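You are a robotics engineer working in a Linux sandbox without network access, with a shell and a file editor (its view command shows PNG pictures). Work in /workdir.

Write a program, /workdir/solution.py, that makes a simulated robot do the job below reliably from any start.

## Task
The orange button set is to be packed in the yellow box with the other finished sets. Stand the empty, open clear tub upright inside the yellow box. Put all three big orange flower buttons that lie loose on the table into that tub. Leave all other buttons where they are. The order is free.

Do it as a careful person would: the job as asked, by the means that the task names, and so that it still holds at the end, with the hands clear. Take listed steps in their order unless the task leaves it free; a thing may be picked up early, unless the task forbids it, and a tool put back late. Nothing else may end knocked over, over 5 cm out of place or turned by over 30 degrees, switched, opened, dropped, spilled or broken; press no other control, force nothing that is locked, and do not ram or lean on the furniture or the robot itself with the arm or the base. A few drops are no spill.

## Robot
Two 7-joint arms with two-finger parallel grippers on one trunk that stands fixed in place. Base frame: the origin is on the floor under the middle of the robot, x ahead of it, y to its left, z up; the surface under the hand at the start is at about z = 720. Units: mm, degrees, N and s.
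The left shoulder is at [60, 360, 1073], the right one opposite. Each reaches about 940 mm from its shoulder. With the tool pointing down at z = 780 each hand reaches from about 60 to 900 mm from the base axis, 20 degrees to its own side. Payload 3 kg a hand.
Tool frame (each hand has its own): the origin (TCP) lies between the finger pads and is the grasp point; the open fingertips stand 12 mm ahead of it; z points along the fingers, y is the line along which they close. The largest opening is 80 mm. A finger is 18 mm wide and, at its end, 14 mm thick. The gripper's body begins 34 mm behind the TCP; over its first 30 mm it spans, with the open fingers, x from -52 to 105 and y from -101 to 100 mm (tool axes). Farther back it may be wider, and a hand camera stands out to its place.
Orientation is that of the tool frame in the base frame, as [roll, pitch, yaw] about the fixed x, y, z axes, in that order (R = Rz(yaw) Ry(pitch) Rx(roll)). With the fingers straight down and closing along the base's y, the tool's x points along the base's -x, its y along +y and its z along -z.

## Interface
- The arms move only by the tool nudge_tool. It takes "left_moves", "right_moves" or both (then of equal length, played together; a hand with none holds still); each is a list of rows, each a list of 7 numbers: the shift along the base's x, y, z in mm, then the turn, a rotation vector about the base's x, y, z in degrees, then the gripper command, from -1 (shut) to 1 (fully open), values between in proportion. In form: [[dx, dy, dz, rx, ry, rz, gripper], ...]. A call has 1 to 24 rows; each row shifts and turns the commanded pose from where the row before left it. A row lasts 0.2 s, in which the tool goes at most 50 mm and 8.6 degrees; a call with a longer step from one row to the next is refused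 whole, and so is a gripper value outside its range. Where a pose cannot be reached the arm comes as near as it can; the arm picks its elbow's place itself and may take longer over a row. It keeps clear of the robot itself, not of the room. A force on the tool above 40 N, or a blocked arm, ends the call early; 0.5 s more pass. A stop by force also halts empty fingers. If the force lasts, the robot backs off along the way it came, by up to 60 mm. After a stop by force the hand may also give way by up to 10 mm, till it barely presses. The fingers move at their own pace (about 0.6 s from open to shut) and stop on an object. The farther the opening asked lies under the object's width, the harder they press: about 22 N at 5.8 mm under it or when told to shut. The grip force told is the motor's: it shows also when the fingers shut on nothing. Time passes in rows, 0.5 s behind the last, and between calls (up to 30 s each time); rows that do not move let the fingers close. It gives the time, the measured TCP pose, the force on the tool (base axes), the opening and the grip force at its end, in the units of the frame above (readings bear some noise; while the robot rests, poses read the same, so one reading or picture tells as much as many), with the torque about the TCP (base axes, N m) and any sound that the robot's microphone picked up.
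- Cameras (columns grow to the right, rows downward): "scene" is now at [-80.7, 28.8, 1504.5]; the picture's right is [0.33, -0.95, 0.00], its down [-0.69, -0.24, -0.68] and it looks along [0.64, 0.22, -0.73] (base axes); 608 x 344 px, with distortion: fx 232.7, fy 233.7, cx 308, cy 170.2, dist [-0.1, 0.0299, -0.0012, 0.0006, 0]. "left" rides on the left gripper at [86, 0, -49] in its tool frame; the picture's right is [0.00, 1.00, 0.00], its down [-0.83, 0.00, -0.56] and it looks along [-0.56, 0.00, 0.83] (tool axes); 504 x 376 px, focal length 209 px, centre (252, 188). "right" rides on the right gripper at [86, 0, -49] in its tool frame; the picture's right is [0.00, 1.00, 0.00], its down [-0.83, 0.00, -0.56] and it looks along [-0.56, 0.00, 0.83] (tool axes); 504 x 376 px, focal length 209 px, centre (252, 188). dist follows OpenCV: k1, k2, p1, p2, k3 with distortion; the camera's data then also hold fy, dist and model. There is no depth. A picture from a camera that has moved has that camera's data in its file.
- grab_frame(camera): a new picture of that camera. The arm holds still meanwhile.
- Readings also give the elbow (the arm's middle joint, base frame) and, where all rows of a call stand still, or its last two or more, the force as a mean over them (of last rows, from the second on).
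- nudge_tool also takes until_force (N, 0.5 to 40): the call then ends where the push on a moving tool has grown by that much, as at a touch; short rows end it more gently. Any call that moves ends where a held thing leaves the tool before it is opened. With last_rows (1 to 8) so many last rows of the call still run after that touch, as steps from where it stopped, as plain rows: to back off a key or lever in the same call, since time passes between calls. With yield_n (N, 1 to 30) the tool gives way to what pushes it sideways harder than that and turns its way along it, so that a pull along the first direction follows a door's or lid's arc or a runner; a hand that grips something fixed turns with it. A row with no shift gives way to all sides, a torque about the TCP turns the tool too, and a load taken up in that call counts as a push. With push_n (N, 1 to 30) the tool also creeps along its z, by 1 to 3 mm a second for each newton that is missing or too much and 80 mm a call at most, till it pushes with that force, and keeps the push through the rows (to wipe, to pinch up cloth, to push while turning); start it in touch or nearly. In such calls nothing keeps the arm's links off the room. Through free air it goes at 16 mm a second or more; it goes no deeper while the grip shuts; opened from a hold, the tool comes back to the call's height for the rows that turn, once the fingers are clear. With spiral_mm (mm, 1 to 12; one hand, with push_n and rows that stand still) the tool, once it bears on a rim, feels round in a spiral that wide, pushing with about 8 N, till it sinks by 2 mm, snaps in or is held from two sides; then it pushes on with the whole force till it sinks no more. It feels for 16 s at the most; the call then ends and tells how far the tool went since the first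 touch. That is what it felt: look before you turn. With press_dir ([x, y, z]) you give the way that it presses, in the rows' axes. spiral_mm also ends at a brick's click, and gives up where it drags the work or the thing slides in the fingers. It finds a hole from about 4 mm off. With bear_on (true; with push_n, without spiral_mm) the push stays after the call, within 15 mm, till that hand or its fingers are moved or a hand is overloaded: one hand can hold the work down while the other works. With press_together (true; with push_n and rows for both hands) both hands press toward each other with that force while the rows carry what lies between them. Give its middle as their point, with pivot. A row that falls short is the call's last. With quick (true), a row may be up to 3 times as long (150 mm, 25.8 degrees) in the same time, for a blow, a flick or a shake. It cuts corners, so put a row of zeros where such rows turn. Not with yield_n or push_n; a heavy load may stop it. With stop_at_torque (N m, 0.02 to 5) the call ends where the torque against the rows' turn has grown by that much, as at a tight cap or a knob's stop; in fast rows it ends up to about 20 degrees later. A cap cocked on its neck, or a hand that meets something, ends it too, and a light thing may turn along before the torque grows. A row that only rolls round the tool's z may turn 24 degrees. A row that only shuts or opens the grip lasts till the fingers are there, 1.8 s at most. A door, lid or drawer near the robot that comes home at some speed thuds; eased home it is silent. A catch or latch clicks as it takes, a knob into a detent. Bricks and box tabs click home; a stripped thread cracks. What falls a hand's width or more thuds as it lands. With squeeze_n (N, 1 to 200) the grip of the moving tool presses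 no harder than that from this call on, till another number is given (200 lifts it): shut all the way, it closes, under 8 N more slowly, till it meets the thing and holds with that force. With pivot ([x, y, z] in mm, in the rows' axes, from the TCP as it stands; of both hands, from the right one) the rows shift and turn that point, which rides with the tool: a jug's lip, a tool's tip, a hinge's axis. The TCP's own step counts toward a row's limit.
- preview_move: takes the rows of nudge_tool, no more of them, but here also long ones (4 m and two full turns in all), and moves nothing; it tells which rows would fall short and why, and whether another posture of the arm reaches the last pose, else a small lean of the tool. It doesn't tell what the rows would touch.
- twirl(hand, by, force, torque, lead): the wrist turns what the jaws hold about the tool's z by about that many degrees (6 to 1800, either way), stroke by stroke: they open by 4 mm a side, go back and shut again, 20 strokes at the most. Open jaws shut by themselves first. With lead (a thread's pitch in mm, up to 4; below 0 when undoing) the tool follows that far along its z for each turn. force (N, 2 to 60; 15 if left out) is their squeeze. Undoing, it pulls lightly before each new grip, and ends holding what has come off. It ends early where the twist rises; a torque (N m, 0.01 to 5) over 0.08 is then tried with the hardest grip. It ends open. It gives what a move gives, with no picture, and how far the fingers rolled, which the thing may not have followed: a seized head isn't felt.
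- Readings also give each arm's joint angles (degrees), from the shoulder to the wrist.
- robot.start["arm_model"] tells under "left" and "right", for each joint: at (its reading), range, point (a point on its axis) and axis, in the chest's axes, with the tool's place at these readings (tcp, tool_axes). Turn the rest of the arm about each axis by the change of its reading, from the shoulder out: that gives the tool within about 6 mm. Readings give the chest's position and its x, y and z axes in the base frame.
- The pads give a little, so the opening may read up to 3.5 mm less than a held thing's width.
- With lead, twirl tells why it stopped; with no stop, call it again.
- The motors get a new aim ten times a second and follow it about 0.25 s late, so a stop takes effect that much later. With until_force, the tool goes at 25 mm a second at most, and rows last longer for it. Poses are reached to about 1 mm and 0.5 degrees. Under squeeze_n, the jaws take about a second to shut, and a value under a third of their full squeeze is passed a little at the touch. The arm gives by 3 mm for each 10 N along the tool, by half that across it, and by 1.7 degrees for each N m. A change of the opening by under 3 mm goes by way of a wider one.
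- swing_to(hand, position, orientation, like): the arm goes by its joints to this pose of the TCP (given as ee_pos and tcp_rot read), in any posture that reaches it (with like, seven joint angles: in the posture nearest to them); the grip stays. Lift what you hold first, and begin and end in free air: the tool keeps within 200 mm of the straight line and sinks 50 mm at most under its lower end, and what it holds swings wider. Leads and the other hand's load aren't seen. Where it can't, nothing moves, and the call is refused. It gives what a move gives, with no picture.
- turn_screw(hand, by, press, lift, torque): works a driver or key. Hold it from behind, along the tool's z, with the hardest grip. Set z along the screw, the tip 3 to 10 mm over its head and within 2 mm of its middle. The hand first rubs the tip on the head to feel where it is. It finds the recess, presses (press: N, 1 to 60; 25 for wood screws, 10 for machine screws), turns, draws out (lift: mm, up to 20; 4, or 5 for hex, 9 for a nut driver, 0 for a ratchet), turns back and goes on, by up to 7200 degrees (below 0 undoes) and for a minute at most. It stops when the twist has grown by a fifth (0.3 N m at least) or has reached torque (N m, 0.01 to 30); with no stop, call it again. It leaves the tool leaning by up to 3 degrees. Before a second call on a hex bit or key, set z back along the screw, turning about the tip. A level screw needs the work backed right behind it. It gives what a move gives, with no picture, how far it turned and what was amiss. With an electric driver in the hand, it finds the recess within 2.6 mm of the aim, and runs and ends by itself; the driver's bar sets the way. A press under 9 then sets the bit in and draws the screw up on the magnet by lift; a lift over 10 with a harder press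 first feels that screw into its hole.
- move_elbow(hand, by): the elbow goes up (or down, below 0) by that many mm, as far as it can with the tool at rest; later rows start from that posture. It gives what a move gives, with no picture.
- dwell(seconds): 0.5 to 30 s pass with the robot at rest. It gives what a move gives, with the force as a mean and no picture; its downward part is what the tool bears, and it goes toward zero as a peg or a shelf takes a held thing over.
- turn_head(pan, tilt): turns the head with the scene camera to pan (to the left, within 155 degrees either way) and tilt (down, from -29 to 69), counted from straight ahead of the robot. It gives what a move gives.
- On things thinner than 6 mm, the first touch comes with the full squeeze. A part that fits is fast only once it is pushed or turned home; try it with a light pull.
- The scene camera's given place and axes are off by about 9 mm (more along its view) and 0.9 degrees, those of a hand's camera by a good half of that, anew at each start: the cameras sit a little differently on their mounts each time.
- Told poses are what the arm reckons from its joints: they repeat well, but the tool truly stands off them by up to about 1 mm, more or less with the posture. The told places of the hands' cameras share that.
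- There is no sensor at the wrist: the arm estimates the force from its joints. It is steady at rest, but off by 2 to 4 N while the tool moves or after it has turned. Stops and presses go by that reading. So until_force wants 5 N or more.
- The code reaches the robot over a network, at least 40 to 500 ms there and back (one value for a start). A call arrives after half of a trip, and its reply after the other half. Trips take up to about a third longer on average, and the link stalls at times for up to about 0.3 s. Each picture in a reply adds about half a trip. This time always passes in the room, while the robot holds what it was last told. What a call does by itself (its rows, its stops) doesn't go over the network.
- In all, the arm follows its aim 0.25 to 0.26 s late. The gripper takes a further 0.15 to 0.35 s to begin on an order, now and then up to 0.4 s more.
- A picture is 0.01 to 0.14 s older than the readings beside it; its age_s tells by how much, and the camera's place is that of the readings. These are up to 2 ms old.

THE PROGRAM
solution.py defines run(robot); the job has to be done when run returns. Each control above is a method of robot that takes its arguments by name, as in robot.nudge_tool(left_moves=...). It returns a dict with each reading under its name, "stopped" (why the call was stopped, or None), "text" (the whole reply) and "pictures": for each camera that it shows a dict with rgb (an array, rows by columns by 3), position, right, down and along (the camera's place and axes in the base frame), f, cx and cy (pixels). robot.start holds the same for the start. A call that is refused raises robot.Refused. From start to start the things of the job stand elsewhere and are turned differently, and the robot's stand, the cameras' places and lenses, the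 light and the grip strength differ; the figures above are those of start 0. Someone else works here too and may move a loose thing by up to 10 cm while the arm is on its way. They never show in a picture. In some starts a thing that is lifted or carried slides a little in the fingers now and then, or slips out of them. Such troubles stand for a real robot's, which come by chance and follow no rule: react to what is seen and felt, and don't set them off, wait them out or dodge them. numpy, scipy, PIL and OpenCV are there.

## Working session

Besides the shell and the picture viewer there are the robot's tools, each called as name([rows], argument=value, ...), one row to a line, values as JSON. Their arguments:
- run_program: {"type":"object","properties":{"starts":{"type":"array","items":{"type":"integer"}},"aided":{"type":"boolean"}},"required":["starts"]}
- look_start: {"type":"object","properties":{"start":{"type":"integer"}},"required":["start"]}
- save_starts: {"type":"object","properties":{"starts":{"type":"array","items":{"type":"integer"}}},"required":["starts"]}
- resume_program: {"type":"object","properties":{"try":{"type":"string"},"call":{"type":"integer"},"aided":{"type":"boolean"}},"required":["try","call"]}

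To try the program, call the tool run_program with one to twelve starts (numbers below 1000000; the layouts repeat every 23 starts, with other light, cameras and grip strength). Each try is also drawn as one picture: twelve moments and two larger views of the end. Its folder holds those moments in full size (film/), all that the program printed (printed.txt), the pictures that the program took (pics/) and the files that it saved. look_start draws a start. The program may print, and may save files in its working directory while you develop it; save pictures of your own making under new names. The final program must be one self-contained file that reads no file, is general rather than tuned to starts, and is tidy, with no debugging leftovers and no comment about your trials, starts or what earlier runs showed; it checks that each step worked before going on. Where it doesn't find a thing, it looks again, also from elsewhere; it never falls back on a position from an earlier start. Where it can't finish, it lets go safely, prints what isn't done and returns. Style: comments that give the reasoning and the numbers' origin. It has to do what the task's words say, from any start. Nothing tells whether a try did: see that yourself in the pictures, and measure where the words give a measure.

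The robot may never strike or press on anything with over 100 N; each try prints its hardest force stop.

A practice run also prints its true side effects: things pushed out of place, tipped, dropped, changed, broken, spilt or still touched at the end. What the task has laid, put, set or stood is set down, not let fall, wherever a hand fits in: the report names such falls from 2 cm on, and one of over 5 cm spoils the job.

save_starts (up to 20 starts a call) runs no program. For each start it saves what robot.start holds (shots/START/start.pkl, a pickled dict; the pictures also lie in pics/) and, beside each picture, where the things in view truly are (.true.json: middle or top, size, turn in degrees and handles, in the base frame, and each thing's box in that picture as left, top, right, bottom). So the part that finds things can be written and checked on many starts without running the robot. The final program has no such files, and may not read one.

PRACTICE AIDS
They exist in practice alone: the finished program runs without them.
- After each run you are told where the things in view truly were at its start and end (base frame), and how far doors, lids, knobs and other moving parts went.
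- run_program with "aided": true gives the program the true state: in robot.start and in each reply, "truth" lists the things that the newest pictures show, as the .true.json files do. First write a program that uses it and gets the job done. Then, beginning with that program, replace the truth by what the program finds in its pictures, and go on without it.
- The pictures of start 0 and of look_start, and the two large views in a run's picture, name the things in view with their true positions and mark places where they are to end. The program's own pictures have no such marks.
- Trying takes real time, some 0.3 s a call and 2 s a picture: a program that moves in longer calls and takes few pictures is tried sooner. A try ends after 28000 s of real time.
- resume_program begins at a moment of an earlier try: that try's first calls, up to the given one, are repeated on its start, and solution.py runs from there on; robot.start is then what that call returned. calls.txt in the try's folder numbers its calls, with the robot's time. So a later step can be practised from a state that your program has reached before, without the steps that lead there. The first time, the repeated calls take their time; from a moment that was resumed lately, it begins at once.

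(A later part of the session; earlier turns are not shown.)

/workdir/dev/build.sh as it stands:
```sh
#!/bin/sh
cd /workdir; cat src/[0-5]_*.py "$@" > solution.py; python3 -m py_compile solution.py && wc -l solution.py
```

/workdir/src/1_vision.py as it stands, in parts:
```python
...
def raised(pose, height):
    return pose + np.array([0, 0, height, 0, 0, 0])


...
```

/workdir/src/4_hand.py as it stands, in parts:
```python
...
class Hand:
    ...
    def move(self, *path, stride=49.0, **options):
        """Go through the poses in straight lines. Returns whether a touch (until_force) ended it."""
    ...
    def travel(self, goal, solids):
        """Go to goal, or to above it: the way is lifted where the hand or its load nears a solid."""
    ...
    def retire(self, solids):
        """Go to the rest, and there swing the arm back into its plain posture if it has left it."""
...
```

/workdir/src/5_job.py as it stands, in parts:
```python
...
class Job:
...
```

run_program(starts=[13813,13819,13816])

```text
start 13813: the program ran to its end; ended at 156 s after 88 calls; force stops 0; side effects: none; picture: runs/054_start13813/film.png
truly, at the start (base frame, mm): sorting tub middle [257.0, 5.0, 740.0], turned -117.0 degrees; yellow box top [618.0, 204.0, 722.0], turned -87.0 degrees; 20 mm spare flower button middle [412.0, 38.0, 722.0], turned -35.0 degrees; unzipped bag middle [599.0, -177.0, 721.0], its own corners [[619.0, -132.0, 721.0], [567.0, -139.0, 720.0], [578.0, -216.0, 721.0], [629.0, -209.0, 721.0]], 100% lying open; 12.5 mm button middle [633.0, -391.0, 731.0], turned -23.0 degrees; 10 mm button middle [652.0, -391.0, 728.0], turned 170.0 degrees; 12.5 mm flower button middle [646.0, -391.0, 729.0], turned -93.0 degrees;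 15 mm flower button middle [608.0, -388.0, 732.0], turned 6.0 degrees; 15 mm flower button middle [624.0, -389.0, 729.0], turned -62.0 degrees; 12.5 mm flower button middle [640.0, -389.0, 726.0], turned 46.0 degrees; 12.5 mm flower button middle [596.0, -389.0, 730.0], turned 69.0 degrees; 12.5 mm button middle [618.0, -398.0, 731.0], turned -24.0 degrees; 15 mm button middle [581.0, -386.0, 730.0], turned 103.0 degrees; folded brown trousers middle [863.0, -208.0, 726.0], its own corners [[715.0, -111.0, 722.0], [722.0, -335.0, 722.0], [1044.0, -357.0, 722.0], [1082.0, -58.0, 722.0]], 47% lying open; 15 mm domed button middle [637.0, -404.0, 729.0], turned 10.0 degrees; 15 mm button middle [591.0, -398.0, 732.0], turned -117.0 degrees
truly, at the end (base frame, mm): sorting tub middle [613.0, 213.0, 754.0], turned -87.0 degrees; yellow box top [618.0, 204.0, 722.0], turned -87.0 degrees; 20 mm spare flower button middle [625.0, 200.0, 738.0], turned -26.0 degrees; 20 mm spare flower button middle [622.0, 230.0, 738.0], turned 144.0 degrees; 20 mm spare flower button middle [605.0, 216.0, 737.0], turned 68.0 degrees; 15 mm domed button middle [535.0, -439.0, 727.0], turned -26.0 degrees; 15 mm button middle [548.0, -426.0, 730.0], turned 48.0 degrees; 15 mm domed button middle [549.0, -438.0, 729.0], turned 84.0 degrees; 15 mm flower button middle [565.0, -424.0, 730.0], turned 102.0 degrees; 12.5 mm domed button middle [554.0, -404.0, 730.0], turned 135.0 degrees; 15 mm flower button middle [568.0, -413.0, 733.0], turned -81.0 degrees; 12.5 mm domed button middle [543.0, -398.0, 727.0], turned 167.0 degrees; 15 mm flower button middle [551.0, -384.0, 733.0], turned -57.0 degrees; 12.5 mm domed button middle [590.0, -445.0, 734.0], turned -161.0 degrees; mixed button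 tub middle [593.0, -417.0, 745.0], turned -93.0 degrees; 15 mm flower button middle [581.0, -427.0, 731.0], turned -61.0 degrees
Done.

start 13819: the program ran to its end; ended at 185 s after 92 calls; force stops 0; side effects: none; picture: runs/054_start13819/film.png
truly, at the start (base frame, mm): sorting tub middle [338.0, -45.0, 740.0], turned 176.0 degrees; yellow box top [668.0, 104.0, 722.0], turned -87.0 degrees; 20 mm spare flower button middle [607.0, -343.0, 722.0], turned 113.0 degrees; 20 mm spare flower button middle [449.0, -140.0, 722.0], turned 12.0 degrees; yellow box middle [668.0, 104.0, 761.0], turned -87.0 degrees; silver button bag middle [661.0, 93.0, 732.0], its own corners [[710.0, 85.0, 731.0], [690.0, 131.0, 744.0], [619.0, 103.0, 736.0], [638.0, 57.0, 724.0]], 100% lying open; 12 mm domed button middle [669.0, 102.0, 732.0], turned -78.0 degrees; 12 mm domed button middle [659.0, 98.0, 732.0], turned -78.0 degrees; 12 mm button middle [634.0, 116.0, 729.0], turned -59.0 degrees; 12 mm button middle [622.0, 119.0, 729.0], turned -60.0 degrees; 12 mm button middle [694.0, 125.0, 734.0], turned -62.0 degrees; 12 mm button middle [626.0, 106.0, 729.0], turned -75.0 degrees; 12 mm button middle [637.0, 102.0, 729.0], turned -74.0 degrees; 12 mm button middle [689.0, 115.0, 732.0], turned -63.0 degrees; 12 mm button middle [630.0, 129.0, 727.0], turned -53.0 degrees; orange button bag middle [658.0, 117.0, 728.0], its own corners [[706.0, 111.0, 722.0], [685.0, 157.0, 726.0], [615.0, 125.0, 734.0], [636.0, 78.0, 729.0]], 100% lying open
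truly, at the end (base frame, mm): sorting tub middle [666.0, 119.0, 754.0], turned -87.0 degrees; yellow box top [668.0, 104.0, 722.0], turned -87.0 degrees; 20 mm spare flower button middle [657.0, 118.0, 738.0], turned -143.0 degrees; 20 mm spare flower button middle [674.0, 132.0, 737.0], turned 140.0 degrees; 20 mm spare flower button middle [678.0, 102.0, 739.0], turned -162.0 degrees; 15 mm flower button middle [601.0, -484.0, 733.0], turned -57.0 degrees; 12.5 mm button middle [571.0, -434.0, 722.0], turned -70.0 degrees; 15 mm domed button middle [585.0, -539.0, 727.0], turned -26.0 degrees; 15 mm button middle [598.0, -526.0, 730.0], turned 48.0 degrees; 12.5 mm domed button middle [604.0, -504.0, 730.0], turned 135.0 degrees; 12.5 mm button middle [566.0, -393.0, 722.0], turned -50.0 degrees; 15 mm flower button middle [619.0, -513.0, 733.0], turned -81.0 degrees; 12.5 mm button middle [592.0, -412.0, 722.0], turned -90.0 degrees; 15 mm button middle [631.0, -486.0, 730.0], turned 103.0 degrees; mixed button tub middle [643.0, -517.0, 745.0], turned -93.0 degrees; 15 mm flower button middle [631.0, -527.0, 731.0], turned -61.0 degrees
Done.

start 13816: the program ran to its end; ended at 212 s after 113 calls; force stops 1, the hardest at 40 N; side effects: none; picture: runs/054_start13816/film.png
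truly, at the start (base frame, mm): sorting tub middle [434.0, -12.0, 740.0], turned -171.0 degrees; yellow box top [618.0, 204.0, 722.0], turned -87.0 degrees; 20 mm spare flower button middle [457.0, -330.0, 722.0], turned -3.0 degrees; 20 mm spare flower button middle [275.0, -45.0, 722.0], turned -93.0 degrees; 20 mm spare flower button middle [250.0, -57.0, 722.0], turned 168.0 degrees; yellow box middle [618.0, 204.0, 761.0], turned -87.0 degrees; empty zip bag middle [568.0, 81.0, 723.0], its own corners [[545.0, 125.0, 720.0], [519.0, 80.0, 721.0], [586.0, 41.0, 723.0], [613.0, 86.0, 723.0]], 100% lying open; empty zip bag middle [562.0, 74.0, 722.0], its own corners [[516.0, 90.0, 720.0], [527.0, 39.0, 721.0], [603.0, 57.0, 723.0], [592.0, 107.0, 723.0]], 100% lying open; empty zip bag middle [588.0, 82.0, 721.0], its own corners [[591.0, 131.0, 721.0], [546.0, 107.0, 720.0], [582.0, 38.0, 721.0], [628.0, 62.0, 721.0]], 100% lying open; 12 mm button middle [576.0, 206.0, 729.0], turned -75.0 degrees; 12 mm button middle [563.0, 195.0, 724.0], turned -64.0 degrees; 12 mm domed button middle [607.0, 187.0, 729.0], turned -78.0 degrees; empty zip bag middle [605.0, 86.0, 721.0], its own corners [[559.0, 68.0, 720.0], [600.0, 36.0, 720.0], [647.0, 99.0, 720.0], [606.0, 130.0, 721.0]], 100% lying open; silver button bag middle [611.0, 193.0, 732.0], its own corners [[660.0, 185.0, 731.0], [640.0, 231.0, 744.0], [569.0, 203.0, 736.0], [588.0, 157.0, 724.0]], 100% lying open; 12 mm button middle [553.0, 203.0, 724.0], turned -69.0 degrees; empty zip bag middle [619.0, 84.0, 723.0], its own corners [[605.0, 131.0, 722.0], [571.0, 92.0, 725.0], [630.0, 41.0, 722.0], [664.0, 80.0, 721.0]], 100% lying open
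truly, at the end (base frame, mm): sorting tub middle [615.0, 218.0, 755.0], turned 94.0 degrees; yellow box top [618.0, 204.0, 722.0], turned -87.0 degrees; 20 mm spare flower button middle [607.0, 230.0, 738.0], turned -69.0 degrees; 20 mm spare flower button middle [609.0, 199.0, 738.0], turned 130.0 degrees; 20 mm spare flower button middle [625.0, 217.0, 739.0], turned -10.0 degrees; 15 mm domed button middle [535.0, -439.0, 727.0], turned -26.0 degrees; 15 mm button middle [548.0, -426.0, 730.0], turned 48.0 degrees; 15 mm domed button middle [549.0, -437.0, 729.0], turned 84.0 degrees; 12.5 mm button middle [558.0, -435.0, 730.0], turned -53.0 degrees; 15 mm flower button middle [565.0, -424.0, 730.0], turned 102.0 degrees; 12.5 mm domed button middle [554.0, -404.0, 730.0], turned 135.0 degrees; 15 mm flower button middle [569.0, -413.0, 733.0], turned -81.0 degrees; 12.5 mm domed button middle [543.0, -398.0, 727.0], turned 167.0 degrees; 15 mm flower button middle [551.0, -384.0, 733.0], turned -57.0 degrees; 12.5 mm domed button middle [590.0, -445.0, 734.0], turned -161.0 degrees; mixed button tub middle [593.0, -417.0, 745.0], turned -93.0 degrees
Looking again, as the right hand lost what it held
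Done.
```

```bash
cd /workdir; dev/build.sh; cmp solution.py backup/v053.py && echo "plain build restored"; for r in 13816 13813 13819; do echo == $r; grep -v "| None" runs/054_start$r/force.txt | cut -c1-420; done
```

```text
1380 solution.py
plain build restored
== 13816
52.8 left pack_button>pick_button>feel_to>move [ 274.6  -45.   757.2 -130.1    0. ] [ 275.3  -44.9  732.5 -130.1    0. ] F [-1.3, -1.3, -1.0] w 35.8 | stopped in row 14 (left hand): the force on the tool changed by as much as was asked; the commanded pose now lies on the row's line, as far along as the tool got
   TEXT t: 52.8 / left_ee_pos: [275.3, -44.9, 732.5] / left_tcp_rot: [-179.9, 0.0, 49.9] / left_wrist_force: [-1.3, -1.3, -1.0] / left_moment: [0.13, -0.22, 0.07] / left_gripper_width: 35.8 / left_gripper_force: 0.1 / left_joint angles: [44.8, 31.1, 11.5, 139.5, -30.7, 11.5, -45.2] / left_elbow: [213.1, 183.8, 1302.0] / righ
83.2 right pack_button>pick_button>feel_to>move [ 4.580e+02 -3.289e+02  7.583e+02 -5.000e+01 -2.000e-01] [ 4.570e+02 -3.294e+02  7.324e+02 -4.990e+01  2.000e-01] F [-0.4, 1.1, 1.7] w 35.6 | stopped in row 13 (right hand): the force on the tool changed by as much as was asked; the commanded pose now lies on the row's line, as far along as the tool got
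   TEXT t: 83.2 / left_ee_pos: [459.7, 479.8, 1000.6] / left_tcp_rot: [-179.9, -0.2, 179.8] / left_wrist_force: [-0.1, -1.3, 1.1] / left_moment: [0.07, -0.27, -0.16] / left_gripper_width: 80.0 / left_gripper_force: 0.1 / left_joint angles: [1.3, -17.7, -18.0, 148.1, -7.1, 49.2, -11.4] / left_elbow: [38.9, 385.9, 1397.9] / ri
89.8 right put_button>go>travel>move [ 4.569e+02 -3.297e+02  7.784e+02 -5.000e+01  1.000e-01] [ 469.3 -183.5  780.1  -21.     0. ] F [0.7, -0.1, 1.4] w 0.0 | stopped in row 7 (right hand): the held thing left the tool; the commanded pose is now the measured one
   TEXT t: 89.8 / left_ee_pos: [459.6, 480.6, 1000.6] / left_tcp_rot: [-179.9, -0.2, 179.9] / left_wrist_force: [-2.8, -1.7, 1.4] / left_moment: [0.15, -0.48, -0.24] / left_gripper_width: 80.0 / left_gripper_force: 0.1 / left_joint angles: [1.2, -17.8, -18.0, 148.1, -7.1, 49.2, -11.4] / left_elbow: [38.9, 385.9, 1397.9] / ri
126.2 right pack_button>pick_button>feel_to>move [ 4.650e+02 -3.066e+02  7.570e+02 -9.900e+00  1.000e-01] [ 4.654e+02 -3.067e+02  7.322e+02 -1.030e+01  1.000e-01] F [-0.1, 0.7, -0.4] w 41.0 | stopped in row 12 (right hand): the force on the tool changed by as much as was asked; the commanded pose now lies on the row's line, as far along as the tool got
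   TEXT t: 126.2 / left_ee_pos: [460.3, 479.5, 1000.2] / left_tcp_rot: [-179.8, -0.1, -180.0] / left_wrist_force: [-0.5, -2.3, 3.0] / left_moment: [0.22, -0.29, -0.19] / left_gripper_width: 80.0 / left_gripper_force: 0.2 / left_joint angles: [-3.3, -17.2, -13.4, 148.1, -5.0, 48.9, -12.9] / left_elbow: [42.0, 378.2, 1399.0]
152.6 right pack_button>pick_button>feel_to>move [ 2.501e+02 -5.690e+01  7.569e+02  9.000e+01  4.000e-01] [ 2.504e+02 -5.700e+01  7.324e+02  9.000e+01 -1.000e-01] F [0.7, 1.1, -0.3] w 35.9 | stopped in row 10 (right hand): the force on the tool passed its limit at 40 N (the readings are from after the stop); the commanded pose is now the measured one
   TEXT t: 152.6 / left_ee_pos: [460.4, 479.5, 1000.2] / left_tcp_rot: [-179.8, -0.1, -180.0] / left_wrist_force: [-2.2, -2.2, 1.6] / left_moment: [0.02, -0.61, -0.16] / left_gripper_width: 80.0 / left_gripper_force: 0.1 / left_joint angles: [-3.4, -17.2, -13.3, 148.1, -5.0, 48.9, -12.9] / left_elbow: [42.0, 378.2, 1399.0]
== 13813
50.0 left pack_button>pick_button>feel_to>move [ 3.922e+02  2.388e+02  7.571e+02 -7.980e+01 -1.000e-01] [392.6 239.6 732.4 -80.1   0. ] F [0.0, 1.0, 1.2] w 35.9 | stopped in row 13 (left hand): the force on the tool changed by as much as was asked; the commanded pose now lies on the row's line, as far along as the tool got
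   TEXT t: 50.0 / left_ee_pos: [392.6, 239.6, 732.4] / left_tcp_rot: [179.9, 0.0, 99.9] / left_wrist_force: [0.0, 1.0, 1.2] / left_moment: [-0.01, 0.13, -0.05] / left_gripper_width: 35.9 / left_gripper_force: 0.0 / left_joint angles: [18.7, 24.3, -1.8, 158.8, -12.5, -3.1, -50.5] / left_elbow: [255.2, 297.1, 1327.2] / right_e
75.1 left pack_button>pick_button>feel_to>move [ 4.118e+02  3.750e+01  7.578e+02 -9.990e+01  3.000e-01] [ 4.123e+02  3.730e+01  7.325e+02 -1.002e+02 -1.000e-01] F [0.0, 1.4, -0.3] w 35.5 | stopped in row 12 (left hand): the force on the tool changed by as much as was asked; the commanded pose now lies on the row's line, as far along as the tool got
   TEXT t: 75.1 / left_ee_pos: [412.3, 37.3, 732.5] / left_tcp_rot: [179.9, 0.1, 79.8] / left_wrist_force: [0.0, 1.4, -0.3] / left_moment: [-0.04, -0.02, -0.16] / left_gripper_width: 35.5 / left_gripper_force: 0.0 / left_joint angles: [32.1, 31.7, 7.1, 137.1, -18.1, 11.8, -44.3] / left_elbow: [254.0, 226.0, 1299.1] / right_e
100.0 left pack_button>pick_button>feel_to>move [ 4.968e+02 -1.707e+02  7.573e+02 -5.000e+01 -2.000e-01] [ 4.967e+02 -1.713e+02  7.325e+02 -5.000e+01 -1.000e-01] F [-1.0, 0.1, -0.6] w 35.9 | stopped in row 14 (left hand): the force on the tool changed by as much as was asked; the commanded pose now lies on the row's line, as far along as the tool got
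   TEXT t: 100.0 / left_ee_pos: [496.7, -171.3, 732.5] / left_tcp_rot: [-180.0, 0.1, 130.0] / left_wrist_force: [-1.0, 0.1, -0.6] / left_moment: [-0.16, 0.23, 0.06] / left_gripper_width: 35.9 / left_gripper_force: 0.1 / left_joint angles: [45.6, 53.4, 5.6, 89.7, -7.4, 37.1, 4.9] / left_elbow: [266.0, 138.1, 1196.0] / right_e
== 13819
52.5 left pack_button>pick_button>feel_to>move [ 3.938e+02  1.580e+02  7.572e+02 -9.960e+01 -2.000e-01] [ 394.   158.3  732.3 -100.1    0. ] F [1.9, -0.7, 0.7] w 35.8 | stopped in row 14 (left hand): the force on the tool changed by as much as was asked; the commanded pose now lies on the row's line, as far along as the tool got
   TEXT t: 52.5 / left_ee_pos: [394.0, 158.3, 732.3] / left_tcp_rot: [180.0, 0.0, 79.9] / left_wrist_force: [1.9, -0.7, 0.7] / left_moment: [0.17, 0.11, -0.06] / left_gripper_width: 35.8 / left_gripper_force: 0.0 / left_joint angles: [25.1, 26.1, 1.4, 152.3, -20.9, 1.8, -52.9] / left_elbow: [252.0, 268.0, 1321.1] / right_ee_
85.6 right pack_button>pick_button>feel_to>move [ 4.480e+02 -1.412e+02  7.575e+02  9.010e+01  4.000e-01] [ 4.486e+02 -1.400e+02  7.319e+02  9.000e+01 -1.000e-01] F [-0.1, -0.6, 0.9] w 36.2 | stopped in row 13 (right hand): the force on the tool changed by as much as was asked; the commanded pose now lies on the row's line, as far along as the tool got
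   TEXT t: 85.6 / left_ee_pos: [459.9, 480.3, 999.9] / left_tcp_rot: [-179.9, 0.2, -179.9] / left_wrist_force: [-4.0, -4.6, -1.5] / left_moment: [0.28, -0.14, -0.08] / left_gripper_width: 79.7 / left_gripper_force: 0.0 / left_joint angles: [3.6, -18.0, -20.5, 148.3, -8.1, 48.8, -10.5] / left_elbow: [37.0, 389.9, 1396.9] / ri
116.1 right pack_button>pick_button>feel_to>move [ 605.6 -342.1  757.9  170.     0. ] [ 606.2 -343.3  732.1  170.     0. ] F [-0.5, -1.1, 1.6] w 36.0 | stopped in row 13 (right hand): the force on the tool changed by as much as was asked; the commanded pose now lies on the row's line, as far along as the tool got
   TEXT t: 116.1 / left_ee_pos: [459.9, 480.3, 999.9] / left_tcp_rot: [-179.9, 0.2, 180.0] / left_wrist_force: [-4.7, -3.9, -1.1] / left_moment: [0.14, -0.38, 0.03] / left_gripper_width: 79.7 / left_gripper_force: 0.1 / left_joint angles: [3.6, -18.0, -20.4, 148.3, -8.1, 48.8, -10.5] / left_elbow: [38.1, 390.0, 1396.9] / rig
```

```bash
cd /workdir; cat > src/9_touch.py <<'EOF'


def run(robot):
    job = Job(robot)
    job.hands["left"].retire([])
    hand = job.hands["right"]
    rng = np.random.default_rng(1)
    last = {}
    order = hand._order
    def spy(control, **a):
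        last["s"] = order(control, **a)
        return last["s"]
    hand._order = spy
    hand.opening = 36.0
    tally = {}
    hand.travel(np.array([280.0, -230.0, 850.0, 60, 0, 0]), [])
    for k in range(70):
        place = np.array([280.0, -230.0]) + rng.uniform(-30, 30, 2)
        pose = np.array([*place, 732.0, rng.uniform(30, 95), 0, 0])
        for step in (1.0, 0.6):
            hand.move(raised(pose, 25))
            path = np.linspace(raised(pose, 5), raised(pose, -6), int(11 / step) + 1)
            hand.move(*path, stride=5.0, until_force=7.0)
            tally.setdefault(step, []).append("limit" in last["s"])
            if "limit" in last["s"]:
                print(step, last["s"][:80], np.round(hand.pose, 1))
            hand.move(raised(hand.pose, 25))
    print({s: (sum(v), len(v)) for s, v in tally.items()})
EOF
dev/build.sh src/9_touch.py
```

```text
1408 solution.py
```

run_program(starts=[13816,13813], aided=true)

```text
start 13816: the program ran to its end; ended at 771 s after 422 calls; force stops 7, the hardest at 40 N; side effects: none; picture: runs/055_start13816/film.png
truly, at the start (base frame, mm): sorting tub middle [434.0, -12.0, 740.0], turned -171.0 degrees; yellow box top [618.0, 204.0, 722.0], turned -87.0 degrees; 20 mm spare flower button middle [457.0, -330.0, 722.0], turned -3.0 degrees; 20 mm spare flower button middle [275.0, -45.0, 722.0], turned -93.0 degrees; 20 mm spare flower button middle [250.0, -57.0, 722.0], turned 168.0 degrees; yellow box middle [618.0, 204.0, 761.0], turned -87.0 degrees; empty zip bag middle [568.0, 81.0, 723.0], its own corners [[545.0, 125.0, 720.0], [519.0, 80.0, 721.0], [586.0, 41.0, 723.0], [613.0, 86.0, 723.0]], 100% lying open; empty zip bag middle [562.0, 74.0, 722.0],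 its own corners [[516.0, 90.0, 720.0], [527.0, 39.0, 721.0], [603.0, 57.0, 723.0], [592.0, 107.0, 723.0]], 100% lying open; empty zip bag middle [588.0, 82.0, 721.0], its own corners [[591.0, 131.0, 721.0], [546.0, 107.0, 720.0], [582.0, 38.0, 721.0], [628.0, 62.0, 721.0]], 100% lying open; 12 mm button middle [576.0, 206.0, 729.0], turned -75.0 degrees; 12 mm button middle [563.0, 195.0, 724.0], turned -64.0 degrees; 12 mm domed button middle [607.0, 187.0, 729.0], turned -78.0 degrees; empty zip bag middle [605.0, 86.0, 721.0], its own corners [[559.0, 68.0, 720.0], [600.0, 36.0, 720.0], [647.0, 99.0, 720.0], [606.0, 130.0, 721.0]], 100% lying open; silver button bag middle [611.0, 193.0, 732.0], its own corners [[660.0, 185.0, 731.0], [640.0, 231.0, 744.0], [569.0, 203.0, 736.0], [588.0, 157.0, 724.0]], 100% lying open; 12 mm button middle [553.0, 203.0, 724.0], turned -69.0 degrees; empty zip bag middle [619.0, 84.0, 723.0], its own corners [[605.0, 131.0, 722.0], [571.0, 92.0, 725.0], [630.0, 41.0, 722.0], [664.0, 80.0, 721.0]], 100% lying open
truly, at the end (base frame, mm): sorting tub middle [434.0, -12.0, 740.0], turned -171.0 degrees; yellow box top [618.0, 204.0, 722.0], turned -87.0 degrees; 20 mm spare flower button middle [275.0, -45.0, 722.0], turned -93.0 degrees; 20 mm spare flower button middle [250.0, -57.0, 722.0], turned 168.0 degrees; 18 mm spare button middle [430.0, -190.0, 722.0], turned -90.0 degrees; unzipped bag middle [599.0, -177.0, 721.0], its own corners [[619.0, -132.0, 721.0], [567.0, -139.0, 720.0], [578.0, -216.0, 721.0], [629.0, -209.0, 721.0]], 100% lying open; mixed button tub middle [593.0, -417.0, 745.0], turned -93.0 degrees; mixed button tub lid middle [597.0, -413.0, 723.0], turned -93.0 degrees; 12 mm button middle [561.0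, 225.0, 724.0], turned -68.0 degrees; 12 mm button middle [580.0, 229.0, 727.0], turned -53.0 degrees; 12 mm button middle [572.0, 219.0, 729.0], turned -60.0 degrees; 12 mm button middle [553.0, 216.0, 724.0], turned -81.0 degrees; empty zip bag middle [596.0, 8.0, 721.0], its own corners [[551.0, -11.0, 721.0], [594.0, -41.0, 721.0], [638.0, 23.0, 721.0], [596.0, 53.0, 724.0]], 100% lying open; 12 mm button middle [584.0, 216.0, 729.0], turned -59.0 degrees; yellow box middle [618.0, 204.0, 761.0], turned -87.0 degrees; 12 mm button middle [564.0, 208.0, 724.0], turned -89.0 degrees
1.0 stopped in row 12 (right hand): the force on the tool passed its limit at 40 N ( [ 2.506e+02 -2.444e+02  7.326e+02  5.730e+01  1.000e-01 -0.000e+00]
1.0 stopped in row 11 (right hand): the force on the tool passed its limit at 40 N ( [ 3.023e+02 -2.218e+02  7.329e+02  8.250e+01 -1.000e-01  0.000e+00]
1.0 stopped in row 12 (right hand): the force on the tool passed its limit at 40 N ( [ 2.704e+02 -2.275e+02  7.326e+02  4.310e+01  1.000e-01 -0.000e+00]
0.6 stopped in row 13 (right hand): the force on the tool passed its limit at 40 N ( [ 274.9 -220.   732.5   59.2    0.     0. ]
0.6 stopped in row 14 (right hand): the force on the tool passed its limit at 40 N ( [ 273.  -229.4  732.5   31.3    0.     0. ]
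1.0 stopped in row 12 (right hand): the force on the tool passed its limit at 40 N ( [ 2.798e+02 -2.021e+02  7.325e+02  4.860e+01  1.000e-01 -0.000e+00]
0.6 stopped in row 15 (right hand): the force on the tool passed its limit at 40 N ( [ 2.731e+02 -2.133e+02  7.329e+02  6.920e+01  1.000e-01  0.000e+00]
{1.0: (4, 70), 0.6: (3, 70)}

start 13813: the program ran to its end; ended at 744 s after 422 calls; force stops 3, the hardest at 40 N; side effects: none; picture: runs/055_start13813/film.png
truly, at the start (base frame, mm): sorting tub middle [257.0, 5.0, 740.0], turned -117.0 degrees; yellow box top [618.0, 204.0, 722.0], turned -87.0 degrees; 20 mm spare flower button middle [412.0, 38.0, 722.0], turned -35.0 degrees; unzipped bag middle [599.0, -177.0, 721.0], its own corners [[619.0, -132.0, 721.0], [567.0, -139.0, 720.0], [578.0, -216.0, 721.0], [629.0, -209.0, 721.0]], 100% lying open; 12.5 mm button middle [633.0, -391.0, 731.0], turned -23.0 degrees; 10 mm button middle [652.0, -391.0, 728.0], turned 170.0 degrees; 12.5 mm flower button middle [646.0, -391.0, 729.0], turned -93.0 degrees; 15 mm flower button middle [608.0, -388.0, 732.0], turned 6.0 degrees; 15 mm flower button middle [624.0, -389.0, 729.0], turned -62.0 degrees; 12.5 mm flower button middle [640.0, -389.0, 726.0], turned 46.0 degrees; 12.5 mm flower button middle [596.0, -389.0, 730.0], turned 69.0 degrees; 12.5 mm button middle [618.0, -398.0, 731.0], turned -24.0 degrees; 15 mm button middle [581.0, -386.0, 730.0], turned 103.0 degrees; folded brown trousers middle [863.0, -208.0, 726.0], its own corners [[715.0, -111.0, 722.0], [722.0, -335.0, 722.0], [1044.0, -357.0, 722.0], [1082.0, -58.0, 722.0]], 47% lying open; 15 mm domed button middle [637.0, -404.0, 729.0], turned 10.0 degrees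; 15 mm button middle [591.0, -398.0, 732.0], turned -117.0 degrees
truly, at the end (base frame, mm): sorting tub middle [257.0, 5.0, 740.0], turned -117.0 degrees; yellow box top [618.0, 204.0, 722.0], turned -87.0 degrees; 20 mm spare flower button middle [412.0, 38.0, 722.0], turned -35.0 degrees; 18 mm spare button middle [430.0, -190.0, 722.0], turned -90.0 degrees; unzipped bag middle [599.0, -177.0, 721.0], its own corners [[619.0, -132.0, 721.0], [567.0, -139.0, 720.0], [578.0, -216.0, 721.0], [629.0, -209.0, 721.0]], 100% lying open; mixed button tub middle [593.0, -417.0, 745.0], turned -93.0 degrees; mixed button tub lid middle [597.0, -413.0, 723.0], turned -93.0 degrees; 12 mm button middle [580.0, 229.0, 727.0], turned -53.0 degrees; 12 mm button middle [572.0, 219.0, 729.0], turned -60.0 degrees; 12 mm button middle [553.0, 215.0, 724.0], turned -81.0 degrees; empty zip bag middle [596.0, 8.0, 721.0], its own corners [[551.0, -11.0, 721.0], [594.0, -41.0, 721.0], [638.0, 23.0, 721.0], [596.0, 53.0, 724.0]], 100% lying open; 12 mm button middle [584.0, 215.0, 729.0], turned -59.0 degrees; yellow box middle [618.0, 204.0, 761.0], turned -87.0 degrees; 12 mm button middle [553.0, 203.0, 724.0], turned -69.0 degrees; 12 mm button middle [576.0, 206.0, 729.0], turned -75.0 degrees; orange button bag middle [608.0, 217.0, 728.0], its own corners [[656.0, 210.0, 722.0], [635.0, 257.0, 726.0], [565.0, 225.0, 734.0], [586.0, 178.0, 729.0]], 100% lying open
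1.0 stopped in row 12 (right hand): the force on the tool passed its limit at 40 N ( [ 299.3 -206.4  732.4   73.1    0.     0. ]
0.6 stopped in row 14 (right hand): the force on the tool passed its limit at 40 N ( [ 259.3 -237.6  732.3   50.3    0.    -0. ]
1.0 stopped in row 12 (right hand): the force on the tool passed its limit at 40 N ( [ 3.010e+02 -2.525e+02  7.324e+02  7.740e+01 -2.000e-01  0.000e+00]
{1.0: (2, 70), 0.6: (1, 70)}
```

```bash
cd /workdir; dev/build.sh; cmp solution.py backup/v053.py && echo "plain build restored"
```

```text
1380 solution.py
plain build restored
```

```bash
cd /workdir; cmp solution.py backup/v053.py && echo "plain build in place"; awk 'length>120' solution.py; grep -n -E "open\(|pickle|truth|import " solution.py
```

```text
plain build in place
9:import functools
10:import itertools
11:from collections import namedtuple
13:import cv2
14:import numpy as np
15:from scipy.optimize import least_squares
16:from scipy.spatial.transform import Rotation
```

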